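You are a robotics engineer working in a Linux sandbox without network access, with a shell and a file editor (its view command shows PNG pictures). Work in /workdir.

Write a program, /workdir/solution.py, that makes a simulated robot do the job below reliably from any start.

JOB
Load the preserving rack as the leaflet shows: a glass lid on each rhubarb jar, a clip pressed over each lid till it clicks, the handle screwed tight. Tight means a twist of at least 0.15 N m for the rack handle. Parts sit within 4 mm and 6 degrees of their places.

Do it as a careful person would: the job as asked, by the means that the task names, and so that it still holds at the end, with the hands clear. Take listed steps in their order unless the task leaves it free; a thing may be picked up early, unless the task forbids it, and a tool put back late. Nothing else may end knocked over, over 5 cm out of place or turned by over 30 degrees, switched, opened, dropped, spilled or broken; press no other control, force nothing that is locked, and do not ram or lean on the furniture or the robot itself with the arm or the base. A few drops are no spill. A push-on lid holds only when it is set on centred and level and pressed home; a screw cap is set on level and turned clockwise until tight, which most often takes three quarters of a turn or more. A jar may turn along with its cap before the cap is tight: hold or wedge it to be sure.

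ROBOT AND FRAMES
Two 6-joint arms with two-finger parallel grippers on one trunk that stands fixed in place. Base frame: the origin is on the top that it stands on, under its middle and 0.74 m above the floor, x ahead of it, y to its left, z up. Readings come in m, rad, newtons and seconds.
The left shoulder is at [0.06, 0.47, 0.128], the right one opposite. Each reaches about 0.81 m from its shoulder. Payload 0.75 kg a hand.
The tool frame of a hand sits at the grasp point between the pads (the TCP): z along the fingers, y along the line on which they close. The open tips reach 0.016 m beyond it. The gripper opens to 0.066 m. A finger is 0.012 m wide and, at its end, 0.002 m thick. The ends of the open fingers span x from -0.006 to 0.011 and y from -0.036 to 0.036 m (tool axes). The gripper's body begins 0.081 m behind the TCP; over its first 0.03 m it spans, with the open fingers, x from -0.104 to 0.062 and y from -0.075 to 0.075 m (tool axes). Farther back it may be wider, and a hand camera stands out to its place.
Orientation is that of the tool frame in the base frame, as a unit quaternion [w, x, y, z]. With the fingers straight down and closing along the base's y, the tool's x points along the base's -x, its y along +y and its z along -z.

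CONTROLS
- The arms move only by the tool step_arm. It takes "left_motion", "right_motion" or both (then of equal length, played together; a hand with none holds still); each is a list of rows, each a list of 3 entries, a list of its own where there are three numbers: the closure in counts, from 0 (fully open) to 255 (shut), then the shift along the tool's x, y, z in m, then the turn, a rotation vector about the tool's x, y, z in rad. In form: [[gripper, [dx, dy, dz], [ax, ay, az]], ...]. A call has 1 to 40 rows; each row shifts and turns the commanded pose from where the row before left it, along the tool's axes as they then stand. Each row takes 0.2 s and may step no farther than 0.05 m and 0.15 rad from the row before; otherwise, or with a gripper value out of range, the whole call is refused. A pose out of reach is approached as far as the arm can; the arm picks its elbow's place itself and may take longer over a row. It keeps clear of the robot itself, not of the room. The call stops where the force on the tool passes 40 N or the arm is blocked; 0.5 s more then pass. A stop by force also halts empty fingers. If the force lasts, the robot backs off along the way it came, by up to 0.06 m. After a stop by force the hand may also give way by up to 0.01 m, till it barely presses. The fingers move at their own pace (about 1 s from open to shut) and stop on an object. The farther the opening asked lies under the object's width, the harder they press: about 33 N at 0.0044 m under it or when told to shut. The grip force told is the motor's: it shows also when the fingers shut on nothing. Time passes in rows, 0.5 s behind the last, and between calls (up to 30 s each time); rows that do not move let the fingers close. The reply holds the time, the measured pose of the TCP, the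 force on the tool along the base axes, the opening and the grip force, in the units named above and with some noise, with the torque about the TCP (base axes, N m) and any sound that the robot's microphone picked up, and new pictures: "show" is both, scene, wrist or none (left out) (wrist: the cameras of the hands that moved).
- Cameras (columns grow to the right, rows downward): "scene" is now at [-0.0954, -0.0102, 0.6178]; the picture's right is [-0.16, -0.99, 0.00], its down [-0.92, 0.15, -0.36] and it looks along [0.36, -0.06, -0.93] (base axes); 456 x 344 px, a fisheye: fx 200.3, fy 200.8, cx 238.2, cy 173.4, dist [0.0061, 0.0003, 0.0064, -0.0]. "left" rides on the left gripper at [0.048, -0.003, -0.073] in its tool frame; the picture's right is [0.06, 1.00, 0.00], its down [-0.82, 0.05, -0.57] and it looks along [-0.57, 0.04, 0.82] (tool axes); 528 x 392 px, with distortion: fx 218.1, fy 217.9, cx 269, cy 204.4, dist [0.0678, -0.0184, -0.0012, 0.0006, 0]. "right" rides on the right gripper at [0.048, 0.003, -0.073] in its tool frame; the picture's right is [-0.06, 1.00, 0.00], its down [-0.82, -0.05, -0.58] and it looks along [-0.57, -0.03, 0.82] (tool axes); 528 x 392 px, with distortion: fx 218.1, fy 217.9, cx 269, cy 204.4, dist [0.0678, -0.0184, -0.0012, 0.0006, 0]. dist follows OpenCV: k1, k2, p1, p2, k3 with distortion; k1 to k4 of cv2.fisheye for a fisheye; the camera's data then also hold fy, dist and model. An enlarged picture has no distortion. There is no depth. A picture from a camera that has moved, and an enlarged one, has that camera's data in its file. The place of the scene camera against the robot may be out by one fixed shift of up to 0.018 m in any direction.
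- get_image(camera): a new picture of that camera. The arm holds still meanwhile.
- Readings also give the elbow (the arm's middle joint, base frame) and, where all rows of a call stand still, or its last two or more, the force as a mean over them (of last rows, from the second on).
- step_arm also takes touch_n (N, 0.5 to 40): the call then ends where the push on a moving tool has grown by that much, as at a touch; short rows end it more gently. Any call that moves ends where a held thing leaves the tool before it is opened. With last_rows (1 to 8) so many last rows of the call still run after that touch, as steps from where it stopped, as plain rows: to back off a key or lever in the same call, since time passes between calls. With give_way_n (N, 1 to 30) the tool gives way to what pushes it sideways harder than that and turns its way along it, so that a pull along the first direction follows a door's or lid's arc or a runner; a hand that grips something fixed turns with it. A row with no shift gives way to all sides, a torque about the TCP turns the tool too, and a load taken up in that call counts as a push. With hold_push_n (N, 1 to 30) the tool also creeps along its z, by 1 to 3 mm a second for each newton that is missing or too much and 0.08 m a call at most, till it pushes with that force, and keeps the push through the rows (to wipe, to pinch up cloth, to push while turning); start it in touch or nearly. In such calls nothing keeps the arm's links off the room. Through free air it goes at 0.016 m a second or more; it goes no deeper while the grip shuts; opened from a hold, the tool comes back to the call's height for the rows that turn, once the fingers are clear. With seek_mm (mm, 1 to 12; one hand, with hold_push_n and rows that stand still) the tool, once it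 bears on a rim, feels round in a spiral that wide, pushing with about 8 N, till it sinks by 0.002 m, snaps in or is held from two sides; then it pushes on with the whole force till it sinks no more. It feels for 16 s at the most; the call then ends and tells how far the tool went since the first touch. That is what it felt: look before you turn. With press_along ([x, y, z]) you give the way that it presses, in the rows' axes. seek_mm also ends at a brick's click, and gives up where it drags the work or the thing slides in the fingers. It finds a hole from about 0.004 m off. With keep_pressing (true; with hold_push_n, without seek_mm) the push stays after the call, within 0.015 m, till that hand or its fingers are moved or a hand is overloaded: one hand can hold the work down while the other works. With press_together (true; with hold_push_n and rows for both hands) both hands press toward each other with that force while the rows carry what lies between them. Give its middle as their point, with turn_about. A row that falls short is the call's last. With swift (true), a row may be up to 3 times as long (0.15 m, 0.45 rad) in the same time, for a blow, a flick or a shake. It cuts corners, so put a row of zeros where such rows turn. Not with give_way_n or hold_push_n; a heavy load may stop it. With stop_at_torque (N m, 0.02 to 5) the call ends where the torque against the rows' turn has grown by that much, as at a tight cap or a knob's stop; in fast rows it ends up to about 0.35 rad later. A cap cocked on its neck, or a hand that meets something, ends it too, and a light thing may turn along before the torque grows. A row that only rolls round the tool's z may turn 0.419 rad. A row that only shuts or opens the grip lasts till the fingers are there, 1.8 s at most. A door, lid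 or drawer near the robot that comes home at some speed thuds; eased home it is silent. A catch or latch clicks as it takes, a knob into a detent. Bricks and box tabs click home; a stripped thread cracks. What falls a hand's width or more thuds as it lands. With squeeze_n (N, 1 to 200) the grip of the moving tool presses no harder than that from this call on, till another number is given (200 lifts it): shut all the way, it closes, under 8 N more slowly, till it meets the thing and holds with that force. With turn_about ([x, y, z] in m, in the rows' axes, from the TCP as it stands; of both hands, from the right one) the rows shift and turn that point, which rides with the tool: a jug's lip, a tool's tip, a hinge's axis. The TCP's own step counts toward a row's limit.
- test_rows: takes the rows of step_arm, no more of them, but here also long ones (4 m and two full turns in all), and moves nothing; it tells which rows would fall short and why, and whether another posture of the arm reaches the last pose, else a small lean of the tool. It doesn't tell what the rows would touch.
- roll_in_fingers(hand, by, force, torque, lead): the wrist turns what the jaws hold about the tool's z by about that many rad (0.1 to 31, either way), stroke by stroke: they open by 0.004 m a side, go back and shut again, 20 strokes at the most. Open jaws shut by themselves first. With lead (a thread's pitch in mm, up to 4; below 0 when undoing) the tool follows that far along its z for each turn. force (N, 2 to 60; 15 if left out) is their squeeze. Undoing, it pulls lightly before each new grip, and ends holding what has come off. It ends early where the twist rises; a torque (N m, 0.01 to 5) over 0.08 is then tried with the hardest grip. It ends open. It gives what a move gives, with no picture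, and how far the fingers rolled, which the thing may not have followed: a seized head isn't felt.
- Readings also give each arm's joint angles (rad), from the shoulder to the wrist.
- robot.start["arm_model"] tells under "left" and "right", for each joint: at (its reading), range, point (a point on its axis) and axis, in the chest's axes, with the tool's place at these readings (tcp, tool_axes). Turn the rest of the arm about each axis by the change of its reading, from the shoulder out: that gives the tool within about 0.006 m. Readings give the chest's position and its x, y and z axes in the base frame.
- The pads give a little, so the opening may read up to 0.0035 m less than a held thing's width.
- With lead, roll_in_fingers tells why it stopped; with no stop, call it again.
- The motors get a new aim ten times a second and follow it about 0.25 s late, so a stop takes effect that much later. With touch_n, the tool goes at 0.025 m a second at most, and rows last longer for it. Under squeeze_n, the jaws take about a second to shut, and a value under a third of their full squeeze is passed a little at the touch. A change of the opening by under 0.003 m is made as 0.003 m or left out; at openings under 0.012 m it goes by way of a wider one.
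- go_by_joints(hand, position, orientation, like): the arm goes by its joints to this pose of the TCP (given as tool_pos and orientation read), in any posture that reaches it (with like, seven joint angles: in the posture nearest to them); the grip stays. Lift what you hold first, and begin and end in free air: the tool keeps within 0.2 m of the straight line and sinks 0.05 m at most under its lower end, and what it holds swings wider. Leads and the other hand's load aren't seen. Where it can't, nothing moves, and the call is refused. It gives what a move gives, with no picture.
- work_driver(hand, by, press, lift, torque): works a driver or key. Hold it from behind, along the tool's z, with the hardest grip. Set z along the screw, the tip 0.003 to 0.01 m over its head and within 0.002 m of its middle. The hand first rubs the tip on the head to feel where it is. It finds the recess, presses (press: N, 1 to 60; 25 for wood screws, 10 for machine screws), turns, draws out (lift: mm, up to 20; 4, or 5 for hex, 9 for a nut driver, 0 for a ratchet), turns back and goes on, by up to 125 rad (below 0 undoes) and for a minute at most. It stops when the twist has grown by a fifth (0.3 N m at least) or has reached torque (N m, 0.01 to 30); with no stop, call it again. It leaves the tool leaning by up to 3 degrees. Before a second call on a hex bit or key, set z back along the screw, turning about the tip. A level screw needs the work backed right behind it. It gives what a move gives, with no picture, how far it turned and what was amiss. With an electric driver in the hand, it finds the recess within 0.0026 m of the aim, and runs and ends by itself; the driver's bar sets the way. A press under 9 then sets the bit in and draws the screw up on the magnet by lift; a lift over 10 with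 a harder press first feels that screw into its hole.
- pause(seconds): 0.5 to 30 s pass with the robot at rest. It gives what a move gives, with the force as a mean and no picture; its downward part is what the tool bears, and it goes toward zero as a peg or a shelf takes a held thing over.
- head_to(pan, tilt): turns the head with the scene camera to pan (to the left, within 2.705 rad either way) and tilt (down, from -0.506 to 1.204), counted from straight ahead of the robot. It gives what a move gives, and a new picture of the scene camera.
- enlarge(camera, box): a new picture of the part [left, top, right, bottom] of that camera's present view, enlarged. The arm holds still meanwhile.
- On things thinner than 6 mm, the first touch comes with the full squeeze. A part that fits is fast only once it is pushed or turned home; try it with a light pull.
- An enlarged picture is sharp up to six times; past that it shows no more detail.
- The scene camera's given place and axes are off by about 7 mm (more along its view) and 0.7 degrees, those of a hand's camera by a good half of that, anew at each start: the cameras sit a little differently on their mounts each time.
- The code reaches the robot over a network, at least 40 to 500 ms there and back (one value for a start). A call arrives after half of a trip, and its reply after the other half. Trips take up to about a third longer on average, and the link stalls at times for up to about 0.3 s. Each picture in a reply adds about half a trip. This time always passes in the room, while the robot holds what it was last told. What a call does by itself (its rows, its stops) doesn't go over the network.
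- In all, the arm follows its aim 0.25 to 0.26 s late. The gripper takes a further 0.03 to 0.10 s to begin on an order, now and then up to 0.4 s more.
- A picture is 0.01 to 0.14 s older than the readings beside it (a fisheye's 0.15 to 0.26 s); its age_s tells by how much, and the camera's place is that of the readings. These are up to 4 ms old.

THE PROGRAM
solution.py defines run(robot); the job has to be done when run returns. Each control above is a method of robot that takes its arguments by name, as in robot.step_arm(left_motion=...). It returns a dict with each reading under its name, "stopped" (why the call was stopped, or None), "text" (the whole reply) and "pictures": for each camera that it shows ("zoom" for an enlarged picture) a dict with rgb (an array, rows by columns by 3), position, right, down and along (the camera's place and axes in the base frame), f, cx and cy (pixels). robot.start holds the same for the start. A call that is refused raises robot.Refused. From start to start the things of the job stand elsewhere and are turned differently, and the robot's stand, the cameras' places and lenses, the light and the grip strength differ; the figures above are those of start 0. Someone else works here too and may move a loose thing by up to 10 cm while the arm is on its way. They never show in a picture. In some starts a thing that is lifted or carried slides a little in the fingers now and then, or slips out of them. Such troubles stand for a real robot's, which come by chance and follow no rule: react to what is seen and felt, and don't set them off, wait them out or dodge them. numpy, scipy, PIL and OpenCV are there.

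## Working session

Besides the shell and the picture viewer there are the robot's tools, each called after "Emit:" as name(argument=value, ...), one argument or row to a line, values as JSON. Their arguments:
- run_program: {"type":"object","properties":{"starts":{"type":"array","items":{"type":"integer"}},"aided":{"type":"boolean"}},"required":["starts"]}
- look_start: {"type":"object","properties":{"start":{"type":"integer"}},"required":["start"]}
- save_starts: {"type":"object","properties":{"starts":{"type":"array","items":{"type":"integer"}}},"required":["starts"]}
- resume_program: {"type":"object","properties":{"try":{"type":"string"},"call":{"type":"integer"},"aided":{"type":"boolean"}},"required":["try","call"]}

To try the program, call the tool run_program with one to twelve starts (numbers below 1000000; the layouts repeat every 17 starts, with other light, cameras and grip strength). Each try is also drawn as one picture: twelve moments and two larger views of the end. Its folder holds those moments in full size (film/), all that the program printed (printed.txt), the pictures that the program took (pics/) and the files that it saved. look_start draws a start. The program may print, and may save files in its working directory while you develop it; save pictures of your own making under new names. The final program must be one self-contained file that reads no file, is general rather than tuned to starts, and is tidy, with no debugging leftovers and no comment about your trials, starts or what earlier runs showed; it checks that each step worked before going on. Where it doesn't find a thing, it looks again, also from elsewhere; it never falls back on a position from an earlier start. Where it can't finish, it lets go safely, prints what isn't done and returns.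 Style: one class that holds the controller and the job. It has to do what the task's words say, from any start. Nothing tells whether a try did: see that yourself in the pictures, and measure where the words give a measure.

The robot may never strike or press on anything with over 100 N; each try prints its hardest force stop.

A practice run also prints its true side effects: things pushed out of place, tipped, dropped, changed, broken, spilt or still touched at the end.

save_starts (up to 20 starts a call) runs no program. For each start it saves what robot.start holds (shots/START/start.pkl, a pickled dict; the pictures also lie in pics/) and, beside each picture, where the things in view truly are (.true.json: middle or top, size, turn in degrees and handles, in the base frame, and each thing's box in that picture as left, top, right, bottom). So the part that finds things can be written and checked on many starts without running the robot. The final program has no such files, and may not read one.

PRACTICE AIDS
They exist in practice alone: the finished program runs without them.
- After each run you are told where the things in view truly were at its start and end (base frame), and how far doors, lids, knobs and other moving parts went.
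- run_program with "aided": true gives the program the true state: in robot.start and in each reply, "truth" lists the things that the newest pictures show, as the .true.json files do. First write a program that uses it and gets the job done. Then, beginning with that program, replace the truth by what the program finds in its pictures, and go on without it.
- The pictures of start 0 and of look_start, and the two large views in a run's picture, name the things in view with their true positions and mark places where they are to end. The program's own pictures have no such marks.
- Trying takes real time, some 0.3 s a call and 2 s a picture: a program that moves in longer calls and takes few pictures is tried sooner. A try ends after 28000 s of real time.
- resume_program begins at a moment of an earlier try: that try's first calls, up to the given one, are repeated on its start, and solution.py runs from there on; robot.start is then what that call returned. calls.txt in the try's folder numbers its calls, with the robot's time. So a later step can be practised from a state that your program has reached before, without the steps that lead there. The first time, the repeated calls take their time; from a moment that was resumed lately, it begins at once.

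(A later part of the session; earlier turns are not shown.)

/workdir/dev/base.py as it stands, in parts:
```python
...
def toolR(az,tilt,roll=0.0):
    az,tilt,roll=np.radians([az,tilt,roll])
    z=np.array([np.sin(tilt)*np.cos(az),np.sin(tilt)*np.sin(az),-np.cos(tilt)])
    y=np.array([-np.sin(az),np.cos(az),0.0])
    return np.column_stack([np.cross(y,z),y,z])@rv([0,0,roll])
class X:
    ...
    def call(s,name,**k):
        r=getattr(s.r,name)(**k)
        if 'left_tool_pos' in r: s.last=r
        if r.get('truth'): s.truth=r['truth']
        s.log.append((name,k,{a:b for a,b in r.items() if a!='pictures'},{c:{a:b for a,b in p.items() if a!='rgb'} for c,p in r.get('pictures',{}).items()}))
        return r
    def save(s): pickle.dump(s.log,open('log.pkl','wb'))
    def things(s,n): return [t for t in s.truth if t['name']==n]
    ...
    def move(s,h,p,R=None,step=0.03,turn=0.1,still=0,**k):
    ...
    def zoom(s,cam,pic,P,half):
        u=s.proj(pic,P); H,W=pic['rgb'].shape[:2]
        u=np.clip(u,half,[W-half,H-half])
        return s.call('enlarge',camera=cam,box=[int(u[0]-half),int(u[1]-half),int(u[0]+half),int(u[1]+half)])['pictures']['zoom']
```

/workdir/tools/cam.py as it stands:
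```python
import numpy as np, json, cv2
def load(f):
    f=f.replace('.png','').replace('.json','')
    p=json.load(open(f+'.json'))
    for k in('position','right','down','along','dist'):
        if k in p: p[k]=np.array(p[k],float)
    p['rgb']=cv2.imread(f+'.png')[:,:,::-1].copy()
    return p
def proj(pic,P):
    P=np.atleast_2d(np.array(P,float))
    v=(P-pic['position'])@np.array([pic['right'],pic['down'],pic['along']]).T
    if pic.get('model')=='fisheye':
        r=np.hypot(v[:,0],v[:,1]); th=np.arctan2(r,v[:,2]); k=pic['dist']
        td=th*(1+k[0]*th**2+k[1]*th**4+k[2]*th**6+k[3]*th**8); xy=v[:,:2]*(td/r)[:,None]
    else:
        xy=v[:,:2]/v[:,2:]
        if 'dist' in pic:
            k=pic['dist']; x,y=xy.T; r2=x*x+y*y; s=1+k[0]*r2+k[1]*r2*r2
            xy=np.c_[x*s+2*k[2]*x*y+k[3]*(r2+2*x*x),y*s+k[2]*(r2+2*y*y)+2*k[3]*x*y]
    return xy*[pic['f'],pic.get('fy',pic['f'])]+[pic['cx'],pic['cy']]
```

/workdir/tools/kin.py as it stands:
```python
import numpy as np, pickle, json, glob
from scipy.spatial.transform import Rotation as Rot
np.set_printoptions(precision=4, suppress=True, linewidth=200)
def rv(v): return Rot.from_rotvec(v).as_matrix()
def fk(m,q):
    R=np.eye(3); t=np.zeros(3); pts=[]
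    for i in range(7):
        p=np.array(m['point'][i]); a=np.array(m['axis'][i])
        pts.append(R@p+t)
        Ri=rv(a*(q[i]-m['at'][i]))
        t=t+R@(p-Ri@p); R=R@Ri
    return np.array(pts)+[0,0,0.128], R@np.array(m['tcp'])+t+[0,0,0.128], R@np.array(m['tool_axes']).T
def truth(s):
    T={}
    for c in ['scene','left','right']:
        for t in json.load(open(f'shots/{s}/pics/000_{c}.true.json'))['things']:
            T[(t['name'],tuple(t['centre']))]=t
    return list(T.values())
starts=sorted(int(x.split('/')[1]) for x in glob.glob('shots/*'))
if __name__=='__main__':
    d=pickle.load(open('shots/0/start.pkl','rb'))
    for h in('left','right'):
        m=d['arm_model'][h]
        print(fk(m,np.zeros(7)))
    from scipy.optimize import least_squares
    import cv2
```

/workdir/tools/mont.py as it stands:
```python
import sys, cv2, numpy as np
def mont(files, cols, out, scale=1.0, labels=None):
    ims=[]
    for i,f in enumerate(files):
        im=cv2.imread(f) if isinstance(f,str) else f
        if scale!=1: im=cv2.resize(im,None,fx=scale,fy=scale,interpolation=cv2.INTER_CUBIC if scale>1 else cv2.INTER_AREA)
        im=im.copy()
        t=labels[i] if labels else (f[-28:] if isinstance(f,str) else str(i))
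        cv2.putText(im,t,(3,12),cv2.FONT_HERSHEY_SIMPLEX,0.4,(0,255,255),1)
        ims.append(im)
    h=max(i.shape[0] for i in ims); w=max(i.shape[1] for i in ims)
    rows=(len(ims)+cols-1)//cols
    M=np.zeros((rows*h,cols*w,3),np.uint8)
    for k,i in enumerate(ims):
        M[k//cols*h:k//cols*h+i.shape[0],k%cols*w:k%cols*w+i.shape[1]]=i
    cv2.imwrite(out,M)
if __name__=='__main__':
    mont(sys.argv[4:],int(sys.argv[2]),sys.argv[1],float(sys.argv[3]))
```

View /workdir/view/a.png

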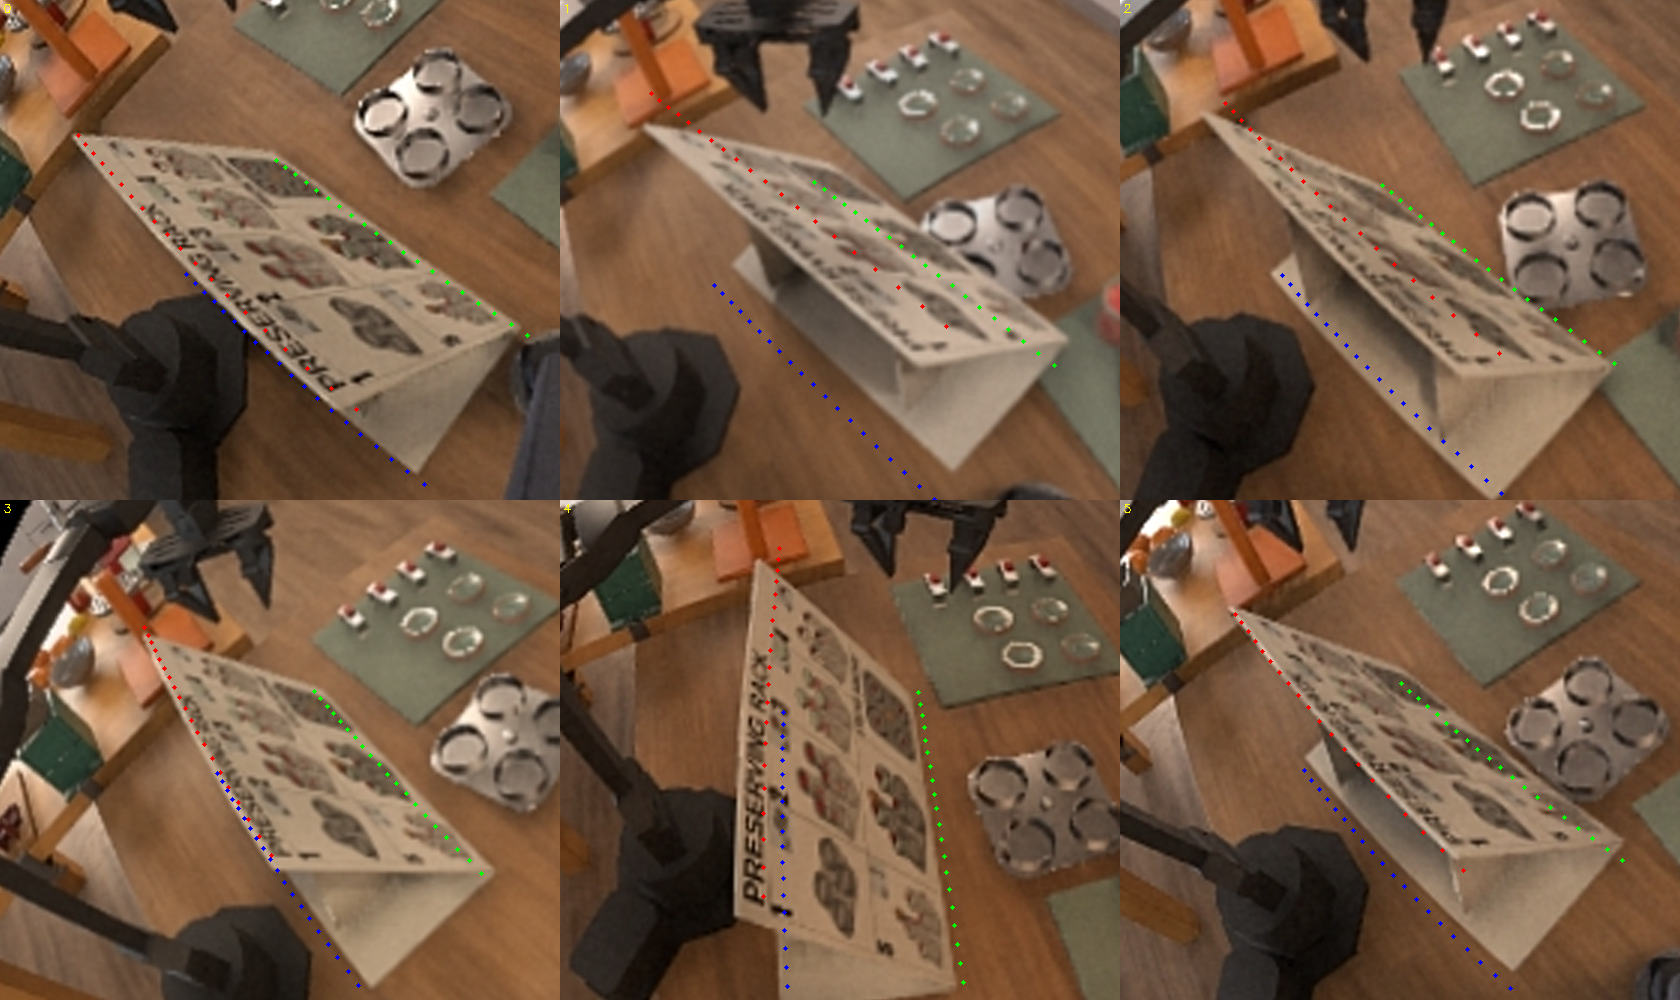

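```bash
cd /workdir; python3 - <<'E'
import sys; sys.path.insert(0,'tools')
from kin import *
seen=set()
S=np.array([0.06,0.47])
def q2_of(r,z,tilt):
    wr=r-0.2*np.sin(tilt); wz=z-0.128+0.2*np.cos(tilt); d=np.hypot(wr,wz)
    if d>0.605: return np.nan,np.nan
    a=np.arccos((0.3059**2+d*d-0.09)/(2*0.3059*d))
    el=np.arctan2(wz,wr)+a
    return np.pi/2-el-np.arctan2(0.0596,0.3),el
for s in starts:
    if s%17 in seen: continue
    seen.add(s%17)
    T=truth(s); L=[t for t in T if 'leaflet' in t['name']][0]
    a=np.radians(L['yaw']); u=np.array([np.cos(a),np.sin(a)]); v=np.array([-np.sin(a),np.cos(a)]); c=np.array(L['centre'][:2])+v*0.043
    print('START',s,L['centre'],L['foot_top_z'],L['tilt'],L['yaw'])
    out=''
    for t in T:
        if t['name'] not in('spring clip','glass lid'): continue
        d=np.array(t['centre'][:2])-S; r=np.linalg.norm(d); d/=r
        rc,k=np.linalg.solve(np.c_[d,-u],c-S)
        z=0.043 if 'clip' in t['name'] else 0.022
        ti=np.radians(np.arange(0,70,1)); q=np.array([q2_of(r,z,x)[0] for x in ti])
        # clearance of the edge point from the upper arm line and the forearm line
        def clear(tilt):
            q2,el=q2_of(r,z,tilt)
            if np.isnan(q2): return np.nan
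            P=np.array([rc,0.265-0.128]); A=0.3*np.array([np.sin(q2),np.cos(q2)]); E=0.3059*np.array([np.cos(el),np.sin(el)]); W=np.array([r-0.2*np.sin(tilt),z-0.128+0.2*np.cos(tilt)])
            def sd(a,b):
                n=np.array([(b-a)[1],-(b-a)[0]]); n/=np.linalg.norm(n); tt=(P-a)@(b-a)/((b-a)@(b-a))
                return (P-a)@n if -0.1<tt<1.1 else 1
            return min(sd(np.zeros(2),A),sd(E,W))
        out+=f"   {t['name'][-4:]} r={r:.3f} cross={rc:.3f} k={k:+.2f} clear@tilt "+' '.join(f"{x}:{clear(np.radians(x))*1e3:4.0f}" for x in (0,20,30,40,50,60))+'\n'
    l=out.split('\n'); print('\n'.join([l[1]]+l[4:7]))
# contact of the experiment
q2=0.82; rc=0.19
E
```

```text
START 0 [0.14, 0.256, 0.133] [0.0, 0.265] 0 48.0
    lid r=0.673 cross=0.168 k=+0.16 clear@tilt 0: nan 20: nan 30: -14 40:   8 50:  19 60:  20
   clip r=0.742 cross=0.176 k=+0.18 clear@tilt 0: nan 20: nan 30: nan 40: nan 50: -37 60: -20
   clip r=0.687 cross=0.180 k=+0.19 clear@tilt 0: nan 20: nan 30: -25 40:   9 50:  24 60:  28
   clip r=0.634 cross=0.184 k=+0.20 clear@tilt 0: nan 20:  13 30:  42 40:  58 50:  66 60:  65
START 3 [0.257, 0.342, 0.133] [0.0, 0.265] 0 37.0
    lid r=0.637 cross=0.205 k=+0.02 clear@tilt 0: nan 20:  17 30:  47 40:  61 50:  64 60:  63
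   clip r=0.717 cross=0.220 k=+0.05 clear@tilt 0: nan 20: nan 30: nan 40:  -8 50:  21 60:  31
   clip r=0.666 cross=0.229 k=+0.06 clear@tilt 0: nan 20: nan 30:  37 40:  39 50:  47 60:  47
   clip r=0.618 cross=0.242 k=+0.08 clear@tilt 0: nan 20:  32 30:  51 40:  55 50:  50 60:  42
START 4 [0.183, 0.263, 0.133] [0.0, 0.265] 0 43.0
    lid r=0.649 cross=0.211 k=+0.14 clear@tilt 0: nan 20:   3 30:  40 40:  53 50:  58 60:  58
   clip r=0.728 cross=0.223 k=+0.16 clear@tilt 0: nan 20: nan 30: nan 40: -39 50:   8 60:  21
   clip r=0.678 cross=0.230 k=+0.18 clear@tilt 0: nan 20: nan 30:  20 40:  29 50:  41 60:  44
   clip r=0.628 cross=0.239 k=+0.19 clear@tilt 0: nan 20:  21 30:  46 40:  53 50:  51 60:  45
START 5 [0.274, 0.355, 0.133] [0.0, 0.265] 0 47.0
    lid r=0.662 cross=0.204 k=+0.01 clear@tilt 0: nan 20: -27 30:  21 40:  43 50:  52 60:  53
   clip r=0.730 cross=0.215 k=+0.03 clear@tilt 0: nan 20: nan 30: nan 40: nan 50:   1 60:  14
   clip r=0.674 cross=0.219 k=+0.04 clear@tilt 0: nan 20: nan 30:  19 40:  49 50:  48 60:  50
   clip r=0.621 cross=0.226 k=+0.06 clear@tilt 0: nan 20:  32 30:  55 40:  62 50:  59 60:  53
START 9 [0.223, 0.294, 0.133] [0.0, 0.265] 0 54.0
    lid r=0.639 cross=0.197 k=+0.09 clear@tilt 0: nan 20:   9 30:  39 40:  56 50:  63 60:  62
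   clip r=0.711 cross=0.203 k=+0.11 clear@tilt 0: nan 20: nan 30: nan 40:  -8 50:  17 60:  25
   clip r=0.658 cross=0.207 k=+0.12 clear@tilt 0: nan 20: -15 30:  33 40:  53 50:  61 60:  62
   clip r=0.606 cross=0.212 k=+0.13 clear@tilt 0: nan 20:  51 30:  68 40:  71 50:  68 60:  61
START 10 [0.264, 0.341, 0.133] [0.0, 0.265] 0 44.0
    lid r=0.648 cross=0.211 k=+0.03 clear@tilt 0: nan 20:   4 30:  40 40:  53 50:  58 60:  58
   clip r=0.722 cross=0.224 k=+0.06 clear@tilt 0: nan 20: nan 30: nan 40: -20 50:  16 60:  27
   clip r=0.670 cross=0.231 k=+0.07 clear@tilt 0: nan 20: nan 30:  33 40:  35 50:  45 60:  45
   clip r=0.619 cross=0.240 k=+0.09 clear@tilt 0: nan 20:  32 30:  52 40:  56 50:  51 60:  44
START 12 [0.191, 0.243, 0.133] [0.0, 0.265] 0 42.0
    lid r=0.662 cross=0.234 k=+0.15 clear@tilt 0: nan 20: -14 30:  39 40:  35 50:  42 60:  41
   clip r=0.729 cross=0.249 k=+0.18 clear@tilt 0: nan 20: nan 30: nan 40: -37 50:  20 60:  35
   clip r=0.674 cross=0.255 k=+0.19 clear@tilt 0: nan 20: nan 30:  -4 40:  24 50:  32 60:  31
   clip r=0.621 cross=0.263 k=+0.21 clear@tilt 0: nan 20:  25 30:  42 40:  44 50:  38 60:  28
START 15 [0.153, 0.251, 0.133] [0.0, 0.265] 0 47.0
    lid r=0.658 cross=0.191 k=+0.18 clear@tilt 0: nan 20: -23 30:  18 40:  37 50:  46 60:  46
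   clip r=0.740 cross=0.201 k=+0.20 clear@tilt 0: nan 20: nan 30: nan 40: nan 50: -22 60:  -5
   clip r=0.692 cross=0.208 k=+0.21 clear@tilt 0: nan 20: nan 30: -20 40:  22 50:  39 60:  44
   clip r=0.645 cross=0.217 k=+0.23 clear@tilt 0: nan 20:  17 30:  40 40:  56 50:  60 60:  58
START 16 [0.156, 0.267, 0.133] [0.0, 0.265] 0 45.0
    lid r=0.633 cross=0.182 k=+0.14 clear@tilt 0: nan 20:   8 30:  34 40:  49 50:  55 60:  54
   clip r=0.707 cross=0.193 k=+0.17 clear@tilt 0: nan 20: nan 30: nan 40:  -7 50:  14 60:  22
   clip r=0.654 cross=0.198 k=+0.18 clear@tilt 0: nan 20: -11 30:  31 40:  52 50:  62 60:  64
   clip r=0.603 cross=0.206 k=+0.19 clear@tilt 0: nan 20:  54 30:  71 40:  75 50:  71 60:  65
START 19 [0.225, 0.237, 0.148] [0.0, 0.295] 10 59.0
    lid r=0.657 cross=0.221 k=+0.15 clear@tilt 0: nan 20:  -7 30:  37 40:  44 50:  50 60:  50
   clip r=0.720 cross=0.226 k=+0.17 clear@tilt 0: nan 20: nan 30: nan 40: -13 50:  21 60:  32
   clip r=0.664 cross=0.229 k=+0.18 clear@tilt 0: nan 20: -25 30:  40 40:  41 50:  48 60:  48
   clip r=0.608 cross=0.232 k=+0.19 clear@tilt 0: nan 20:  43 30:  59 40:  61 50:  55 60:  48
START 24 [0.184, 0.303, 0.133] [0.0, 0.265] 0 35.0
    lid r=0.646 cross=0.198 k=+0.10 clear@tilt 0: nan 20:   0 30:  34 40:  52 50:  59 60:  59
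   clip r=0.721 cross=0.216 k=+0.13 clear@tilt 0: nan 20: nan 30: nan 40: -20 50:  14 60:  24
   clip r=0.668 cross=0.225 k=+0.15 clear@tilt 0: nan 20: nan 30:  32 40:  39 50:  48 60:  49
   clip r=0.617 cross=0.238 k=+0.17 clear@tilt 0: nan 20:  34 30:  53 40:  57 50:  52 60:  45
START 25 [0.214, 0.274, 0.137] [0.0, 0.275] 1 62.0
    lid r=0.664 cross=0.186 k=+0.12 clear@tilt 0: nan 20: -42 30:   7 40:  28 50:  38 60:  38
   clip r=0.737 cross=0.189 k=+0.14 clear@tilt 0: nan 20: nan 30: nan 40: nan 50: -23 60:  -8
   clip r=0.683 cross=0.191 k=+0.15 clear@tilt 0: nan 20: nan 30: -11 40:  21 50:  35 60:  39
   clip r=0.631 cross=0.194 k=+0.16 clear@tilt 0: nan 20:  23 30:  51 40:  68 50:  75 60:  74
START 28 [0.196, 0.294, 0.133] [0.0, 0.265] 0 40.0
    lid r=0.669 cross=0.201 k=+0.10 clear@tilt 0: nan 20: nan 30:  10 40:  34 50:  45 60:  46
   clip r=0.743 cross=0.215 k=+0.13 clear@tilt 0: nan 20: nan 30: nan 40: nan 50: -21 60:  -1
   clip r=0.690 cross=0.221 k=+0.14 clear@tilt 0: nan 20: nan 30:  -9 40:  33 50:  37 60:  43
   clip r=0.638 cross=0.230 k=+0.15 clear@tilt 0: nan 20:  36 30:  42 40:  54 50:  55 60:  50
START 30 [0.135, 0.248, 0.133] [0.0, 0.265] 0 40.0
    lid r=0.625 cross=0.199 k=+0.18 clear@tilt 0: nan 20:  28 30:  54 40:  68 50:  70 60:  68
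   clip r=0.698 cross=0.214 k=+0.21 clear@tilt 0: nan 20: nan 30: -38 40:  19 50:  38 60:  44
   clip r=0.645 cross=0.222 k=+0.22 clear@tilt 0: nan 20:  21 30:  39 40:  55 50:  58 60:  55
   clip r=0.593 cross=0.232 k=+0.24 clear@tilt 0: -20 20:  54 30:  64 40:  62 50:  54 60:  45
START 31 [0.28, 0.356, 0.133] [0.0, 0.265] 0 42.0
    lid r=0.656 cross=0.208 k=-0.00 clear@tilt 0: nan 20: -11 30:  30 40:  50 50:  58 60:  58
   clip r=0.725 cross=0.221 k=+0.03 clear@tilt 0: nan 20: nan 30: nan 40: -28 50:  11 60:  23
   clip r=0.671 cross=0.227 k=+0.04 clear@tilt 0: nan 20: nan 30:  30 40:  36 50:  46 60:  47
   clip r=0.617 cross=0.235 k=+0.05 clear@tilt 0: nan 20:  34 30:  54 40:  58 50:  54 60:  47
```

```bash
cd /workdir; cat > dev/e4.py <<'E'
def run(robot):
    x=X(robot)
    L=x.things('preserving rack leaflet')[0]; rack=np.array(x.things('preserving rack')[0]['centre'])
    x.move('left',x.cmd['left'][0]*[1,1,0]+[0,0,0.33],toolR(0,10))
    x.move('left',[rack[0]+0.02,rack[1],0.32],toolR(-45,10))
    for p,R in [([0,0,0.18],toolR(-50,0)),([0,0,0.13],toolR(-50,0)),([0.03,-0.03,0.10],toolR(-50,0)),([0.03,-0.03,0.10],toolR(-10,0)),([0.03,-0.03,0.10],toolR(40,0)),([0.03,-0.03,0.10],toolR(-90,0)),([0.03,-0.03,0.12],toolR(-50,20)),([0.0,0.0,0.12],toolR(-50,0))]:
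        x.move('left',rack*[1,1,0]+p,R,still=2)
        pic=x.call('get_image',camera='left')['pictures']['left']
        x.zoom('left',pic,rack,120)
    x.move('left',[rack[0]+0.02,rack[1],0.32],toolR(-45,10))
    a=np.radians(L['yaw']); u=np.array([np.cos(a),np.sin(a),0]); v=np.array([-np.sin(a),np.cos(a),0]); top=np.array(L['centre'])*[1,1,0]+v*0.043+[0,0,0.265]
    lean=np.radians(28); z=-v*np.sin(lean)-np.array([0,0,np.cos(lean)]); xx=-u; R=np.column_stack([xx,np.cross(z,xx),z])
    x.move('left',top-z*0.06,R,still=2)
    pic=x.call('get_image',camera='left')['pictures']['left']
    x.call('enlarge',camera='scene',box=[60,90,210,240])
    x.move('left',top+z*0.015,R,step=0.01,still=2)
    pic=x.call('get_image',camera='left')['pictures']['left']
    x.grip['left']=255
    r=x.move('left',top+z*0.015,R,still=6); print(r['left_opening'],r['left_finger_force'])
    pic=x.call('get_image',camera='left')['pictures']['left']
    print([t for t in x.truth if 'leaf' in t['name']])
    r=x.move('left',top+z*0.015+[0,0,0.04],R,step=0.005,still=4)
    pic=x.call('get_image',camera='left')['pictures']['left']
    x.call('get_image',camera='scene')
    print([t for t in x.truth if 'leaf' in t['name']])
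    r=x.move('left',top+z*0.015,R,step=0.005,still=2)
    x.grip['left']=0
    r=x.move('left',top+z*0.015,R,still=6)
    x.move('left',top-z*0.06,R,still=2)
    x.call('get_image',camera='scene')
    print([t for t in x.truth if 'leaf' in t['name']])
    x.save()
E
cat dev/base.py dev/e4.py > solution.py
```

```text
(no output)
```

Emit:
run_program(
  starts=[31],
  aided=true,
)

```text
start 31: the program ran to its end; ended at 48 s after 41 calls; force stops 0; side effects: none; picture: runs/009_start31/film.png
truly, at the start (base frame, m): preserving rack middle [0.368, 0.128, 0.014], turned 59.0 degrees; rhubarb jar middle [0.164, -0.117, 0.047], turned 61.0 degrees; glass lid middle [0.604, 0.135, 0.018], turned 46.0 degrees; rhubarb jar middle [0.241, -0.051, 0.047], turned 29.0 degrees; glass lid middle [0.661, 0.208, 0.018], turned 46.0 degrees; rhubarb jar middle [0.234, -0.211, 0.047], turned 74.0 degrees; glass lid middle [0.536, 0.201, 0.018], turned 46.0 degrees; rhubarb jar middle [0.314, -0.134, 0.047], turned 41.0 degrees; glass lid middle [0.593, 0.274, 0.018], turned 46.0 degrees; spring clip middle [0.754, 0.261, 0.029], turned 50.0 degrees; spring clip middle [0.71, 0.305, 0.029], turned 41.0 degrees; spring clip middle [0.665, 0.348, 0.029], turned 48.0 degrees; spring clip middle [0.62, 0.391, 0.029], turned 43.0 degrees; rack handle middle [0.064, -0.163, 0.08], turned 49.0 degrees; preserving rack leaflet middle [0.28, 0.356, 0.133], turned 42.0 degrees; lid board middle [0.613, 0.266, 0.005], turned 46.0 degrees
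truly, at the end (base frame, m): preserving rack middle [0.368, 0.128, 0.014], turned 59.0 degrees; rhubarb jar middle [0.164, -0.117, 0.047], turned 61.0 degrees; glass lid middle [0.604, 0.135, 0.018], turned 46.0 degrees; rhubarb jar middle [0.241, -0.051, 0.047], turned 29.0 degrees; glass lid middle [0.661, 0.208, 0.018], turned 46.0 degrees; rhubarb jar middle [0.234, -0.211, 0.047], turned 74.0 degrees; glass lid middle [0.536, 0.201, 0.018], turned 46.0 degrees; rhubarb jar middle [0.314, -0.134, 0.047], turned 41.0 degrees; glass lid middle [0.593, 0.274, 0.018], turned 46.0 degrees; spring clip middle [0.754, 0.261, 0.029], turned 50.0 degrees; spring clip middle [0.71, 0.305, 0.029], turned 41.0 degrees; spring clip middle [0.665, 0.348, 0.029], turned 48.0 degrees; spring clip middle [0.62, 0.391, 0.029], turned 43.0 degrees; rack handle middle [0.064, -0.163, 0.08], turned 49.0 degrees; preserving rack leaflet middle [0.283, 0.357, 0.133], turned 44.0 degrees
2 -0.4407] F [-5.5, 6.1, -1.1] q [0.836, 0.552, 0.0, 1.194, -0.009, 1.4, 0.656]
15 left cmd [0.398 0.098 0.1  ] err mm [1.4 0.6 0.4] deg [ 0.48   -0.3132  0.1327] F [-1.6, 1.6, 1.2] q [0.834, 0.553, 0.0, 1.192, -0.01, 1.4, 1.536]
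18 left cmd [0.398 0.098 0.1  ] err mm [1.8 0.2 0.3] deg [ 0.5673 -0.4052  0.1621] F [-2.0, 0.8, 1.1] q [0.834, 0.555, 0.0, 1.187, -0.012, 1.401, -0.731]
21 left cmd [0.398 0.098 0.12 ] err mm [  1.6   0.6 -13.2] deg [1.4113 1.0626 0.1584] F [9.3, -9.6, 0.4] q [0.826, 0.34, 0.0, 1.552, 0.016, 0.934, -0.052]
24 left cmd [0.368 0.128 0.12 ] err mm [0.4 1.8 1.9] deg [ 0.3187 -0.4016  0.3056] F [-8.0, 8.2, -3.1] q [0.838, 0.377, 0.0, 1.407, -0.009, 1.358, -0.028]
27 left cmd [0.388 0.128 0.32 ] err mm [-2.  -1.5  0.1] deg [ 0.1985 -0.2688 -0.1754] F [-10.4, 10.7, -10.4] q [0.815, 0.398, 0.0, 0.707, -0.01, 1.862, 0.023]
28 left cmd [0.2324 0.4089 0.318 ] err mm [-0.8791  0.8117  0.9231] deg [ 0.1033 -0.613   0.0448] F [5.8, -1.6, 5.2] q [-0.084, -0.787, 0.0, 1.972, 0.384, 1.632, 0.733]
31 left cmd [0.2559 0.3827 0.2518] err mm [-2.5395 -0.2219  2.5442] deg [-0.0646 -1.1834  0.0545] F [-1.0, 2.1, 5.1] q [0.138, -0.777, 0.0, 2.194, 0.316, 1.332, 0.855]
33 left cmd [0.2559 0.3827 0.2518] err mm [-2.2395  0.0781  0.8442] deg [ 0.0692 -0.8347 -0.2507] F [-1.8, 0.8, 0.7] q [0.138, -0.773, 0.0, 2.197, 0.314, 1.33, 0.848]
0.0025 32.6
[{'name': 'preserving rack leaflet', 'centre': [0.284, 0.352, 0.136], 'size': [0.42, 0.193, 0.265], 'yaw': 43.0, 'tilt': 1, 'foot_top_z': [0.0, 0.272]}]
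35 left cmd [0.2559 0.3827 0.2918] err mm [-2.8395  0.8781 -3.0558] deg [ 0.2853 -0.1565  0.1008] F [-4.0, 1.4, -8.3] q [0.134, -0.744, 0.0, 2.059, 0.305, 1.447, 0.888]
[{'name': 'preserving rack leaflet', 'centre': [0.282, 0.354, 0.171], 'size': [0.42, 0.193, 0.265], 'yaw': 44.0, 'tilt': 3, 'foot_top_z': [0.031, 0.311]}]
38 left cmd [0.2559 0.3827 0.2518] err mm [-1.3395  0.8781  0.8442] deg [ 0.331  -0.1983 -0.1466] F [3.3, -1.4, 7.0] q [0.134, -0.763, 0.0, 2.19, 0.312, 1.34, 0.848]
39 left cmd [0.2559 0.3827 0.2518] err mm [-1.6395  0.6781  0.7442] deg [ 0.4747 -0.2623 -0.1109] F [0.1, -0.9, -0.4] q [0.138, -0.763, 0.0, 2.189, 0.309, 1.34, 0.853]
40 left cmd [0.2324 0.4089 0.318 ] err mm [-1.9791  0.8117 -4.7769] deg [0.052  0.1409 0.117 ] F [2.2, -2.2, -5.1] q [-0.086, -0.791, 0.0, 1.991, 0.384, 1.628, 0.731]
[{'name': 'preserving rack leaflet', 'centre': [0.283, 0.357, 0.133], 'size': [0.42, 0.193, 0.265], 'yaw': 44.0, 'tilt': 0, 'foot_top_z': [0.0, 0.265]}]
```

```bash
cd /workdir; D=$(ls -d runs/* | tail -1); cat $D/printed.txt; python3 tools/mont.py view/a.png 4 0.95 $(ls $D/pics/*.png | grep -v 000_ | head -12);  python3 tools/mont.py view/b.png 4 0.95 $(ls $D/pics/*.png | grep -v 000_ | tail -n +13)
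```

```text
1 left cmd [0.404  0.3948 0.33  ] err mm [ 2.9  0.5 -7.7] deg [ 0.2383  1.2817 -0.0942] F [0.8, 0.0, -4.3] q [0.232, -0.068, 0.0, 1.34, -0.037, 1.724, 0.222]
2 left cmd [0.388 0.128 0.32 ] err mm [0.7 2.  0.7] deg [ 0.3618 -0.3149  0.5632] F [-10.4, 11.0, -11.2] q [0.808, 0.394, 0.0, 0.709, -0.016, 1.864, 0.024]
3 left cmd [0.368 0.128 0.18 ] err mm [ 3.9 -0.8 -1.1] deg [ 0.7273 -0.3392  0.3056] F [4.8, -4.7, 4.3] q [0.838, 0.372, 0.0, 1.223, -0.014, 1.552, -0.031]
6 left cmd [0.368 0.128 0.13 ] err mm [2.8 0.4 4.6] deg [ 0.277  -0.7611  0.0977] F [1.3, -1.0, 4.3] q [0.84, 0.375, 0.0, 1.368, -0.014, 1.395, -0.031]
9 left cmd [0.398 0.098 0.1  ] err mm [-0.8  1.   0.5] deg [ 0.5263 -0.4983 -0.0546] F [-9.0, 10.5, -2.3] q [0.838, 0.545, 0.0, 1.204, -0.014, 1.395, -0.033]
12 left cmd [0.398 0.098 0.1  ] err mm [0.1 0.2 0.6] deg [ 0.4366 -0.2682 -0.4407] F [-5.5, 6.1, -1.1] q [0.836, 0.552, 0.0, 1.194, -0.009, 1.4, 0.656]
15 left cmd [0.398 0.098 0.1  ] err mm [1.4 0.6 0.4] deg [ 0.48   -0.3132  0.1327] F [-1.6, 1.6, 1.2] q [0.834, 0.553, 0.0, 1.192, -0.01, 1.4, 1.536]
18 left cmd [0.398 0.098 0.1  ] err mm [1.8 0.2 0.3] deg [ 0.5673 -0.4052  0.1621] F [-2.0, 0.8, 1.1] q [0.834, 0.555, 0.0, 1.187, -0.012, 1.401, -0.731]
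21 left cmd [0.398 0.098 0.12 ] err mm [  1.6   0.6 -13.2] deg [1.4113 1.0626 0.1584] F [9.3, -9.6, 0.4] q [0.826, 0.34, 0.0, 1.552, 0.016, 0.934, -0.052]
24 left cmd [0.368 0.128 0.12 ] err mm [0.4 1.8 1.9] deg [ 0.3187 -0.4016  0.3056] F [-8.0, 8.2, -3.1] q [0.838, 0.377, 0.0, 1.407, -0.009, 1.358, -0.028]
27 left cmd [0.388 0.128 0.32 ] err mm [-2.  -1.5  0.1] deg [ 0.1985 -0.2688 -0.1754] F [-10.4, 10.7, -10.4] q [0.815, 0.398, 0.0, 0.707, -0.01, 1.862, 0.023]
28 left cmd [0.2324 0.4089 0.318 ] err mm [-0.8791  0.8117  0.9231] deg [ 0.1033 -0.613   0.0448] F [5.8, -1.6, 5.2] q [-0.084, -0.787, 0.0, 1.972, 0.384, 1.632, 0.733]
31 left cmd [0.2559 0.3827 0.2518] err mm [-2.5395 -0.2219  2.5442] deg [-0.0646 -1.1834  0.0545] F [-1.0, 2.1, 5.1] q [0.138, -0.777, 0.0, 2.194, 0.316, 1.332, 0.855]
33 left cmd [0.2559 0.3827 0.2518] err mm [-2.2395  0.0781  0.8442] deg [ 0.0692 -0.8347 -0.2507] F [-1.8, 0.8, 0.7] q [0.138, -0.773, 0.0, 2.197, 0.314, 1.33, 0.848]
0.0025 32.6
[{'name': 'preserving rack leaflet', 'centre': [0.284, 0.352, 0.136], 'size': [0.42, 0.193, 0.265], 'yaw': 43.0, 'tilt': 1, 'foot_top_z': [0.0, 0.272]}]
35 left cmd [0.2559 0.3827 0.2918] err mm [-2.8395  0.8781 -3.0558] deg [ 0.2853 -0.1565  0.1008] F [-4.0, 1.4, -8.3] q [0.134, -0.744, 0.0, 2.059, 0.305, 1.447, 0.888]
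[{'name': 'preserving rack leaflet', 'centre': [0.282, 0.354, 0.171], 'size': [0.42, 0.193, 0.265], 'yaw': 44.0, 'tilt': 3, 'foot_top_z': [0.031, 0.311]}]
38 left cmd [0.2559 0.3827 0.2518] err mm [-1.3395  0.8781  0.8442] deg [ 0.331  -0.1983 -0.1466] F [3.3, -1.4, 7.0] q [0.134, -0.763, 0.0, 2.19, 0.312, 1.34, 0.848]
39 left cmd [0.2559 0.3827 0.2518] err mm [-1.6395  0.6781  0.7442] deg [ 0.4747 -0.2623 -0.1109] F [0.1, -0.9, -0.4] q [0.138, -0.763, 0.0, 2.189, 0.309, 1.34, 0.853]
40 left cmd [0.2324 0.4089 0.318 ] err mm [-1.9791  0.8117 -4.7769] deg [0.052  0.1409 0.117 ] F [2.2, -2.2, -5.1] q [-0.086, -0.791, 0.0, 1.991, 0.384, 1.628, 0.731]
[{'name': 'preserving rack leaflet', 'centre': [0.283, 0.357, 0.133], 'size': [0.42, 0.193, 0.265], 'yaw': 44.0, 'tilt': 0, 'foot_top_z': [0.0, 0.265]}]
```

View /workdir/view/a.png

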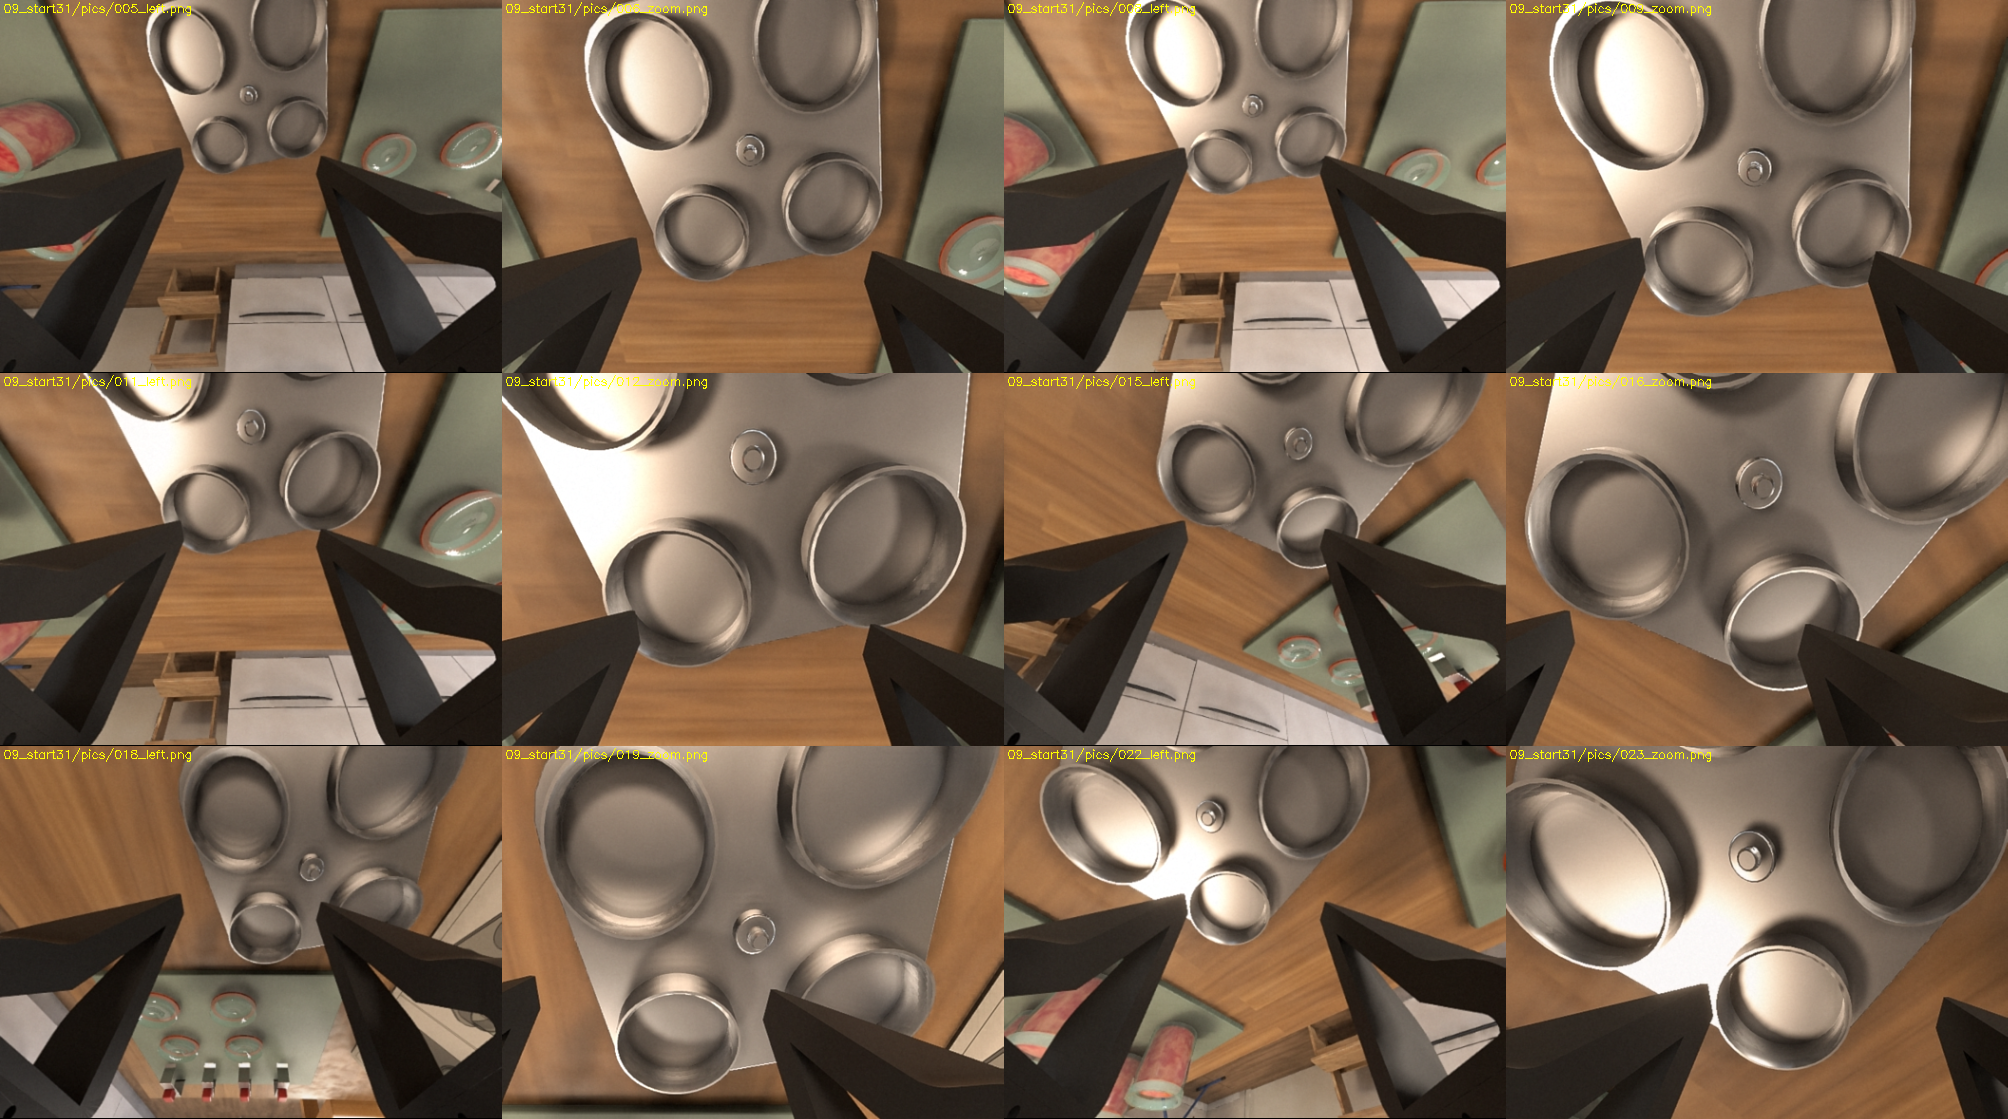

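View /workdir/view/b.png

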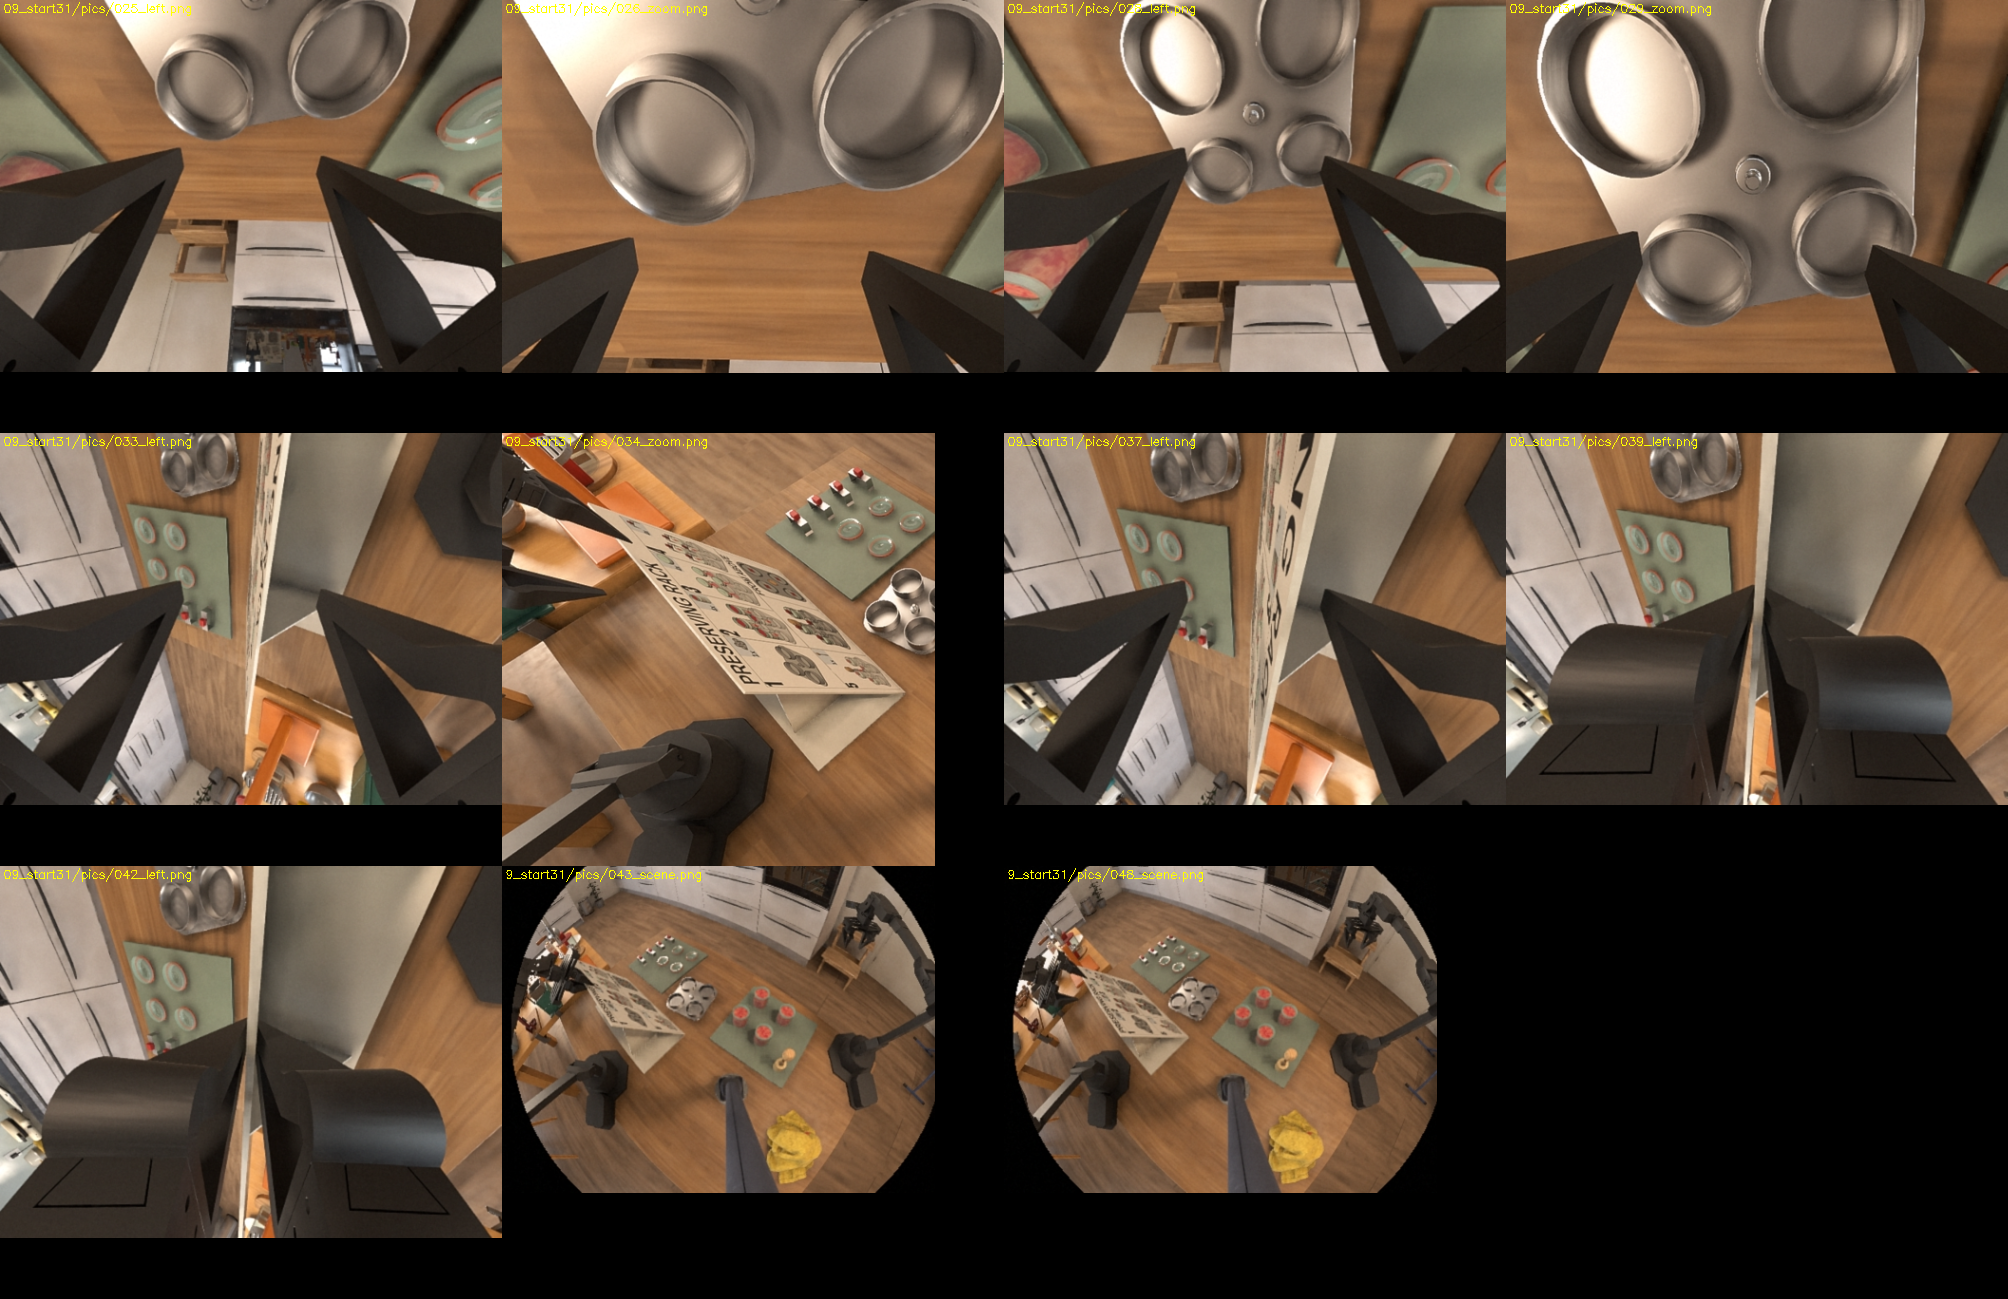

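```bash
cd /workdir; cat >> tools/cam.py <<'E'
def ortho(pic,c,z,half,res=0.0002,yaw=0):
    n=int(2*half/res); g=(np.arange(n)-n/2)*res; X,Y=np.meshgrid(g,-g); a=np.radians(yaw)
    P=np.c_[c[0]+X.ravel()*np.cos(a)-Y.ravel()*np.sin(a),c[1]+X.ravel()*np.sin(a)+Y.ravel()*np.cos(a),np.full(n*n,z)]
    u=proj(pic,P).astype(np.float32).reshape(n,n,2)
    return cv2.remap(pic['rgb'],u[...,0],u[...,1],cv2.INTER_CUBIC)
E
python3 - <<'E'
import sys; sys.path.insert(0,'tools')
from cam import *; from mont import mont
p=load('runs/004_start28/pics/005_zoom'); 
o=ortho(p,[0.354,0.132],0.027,0.11,0.00025,37)[:,:,::-1].copy()
o2=ortho(p,[0.354,0.132],0.003,0.11,0.00025,37)[:,:,::-1].copy()
for im in (o,o2):
  for i in range(0,880,40):
    cv2.line(im,(i,0),(i,8 if i%200!=40 else 20),(0,255,255),1); cv2.line(im,(0,i),(8 if i%200!=40 else 20,i),(0,255,255),1)
mont([o,o2],2,'view/a.png')
E
```

```text
(no output)
```

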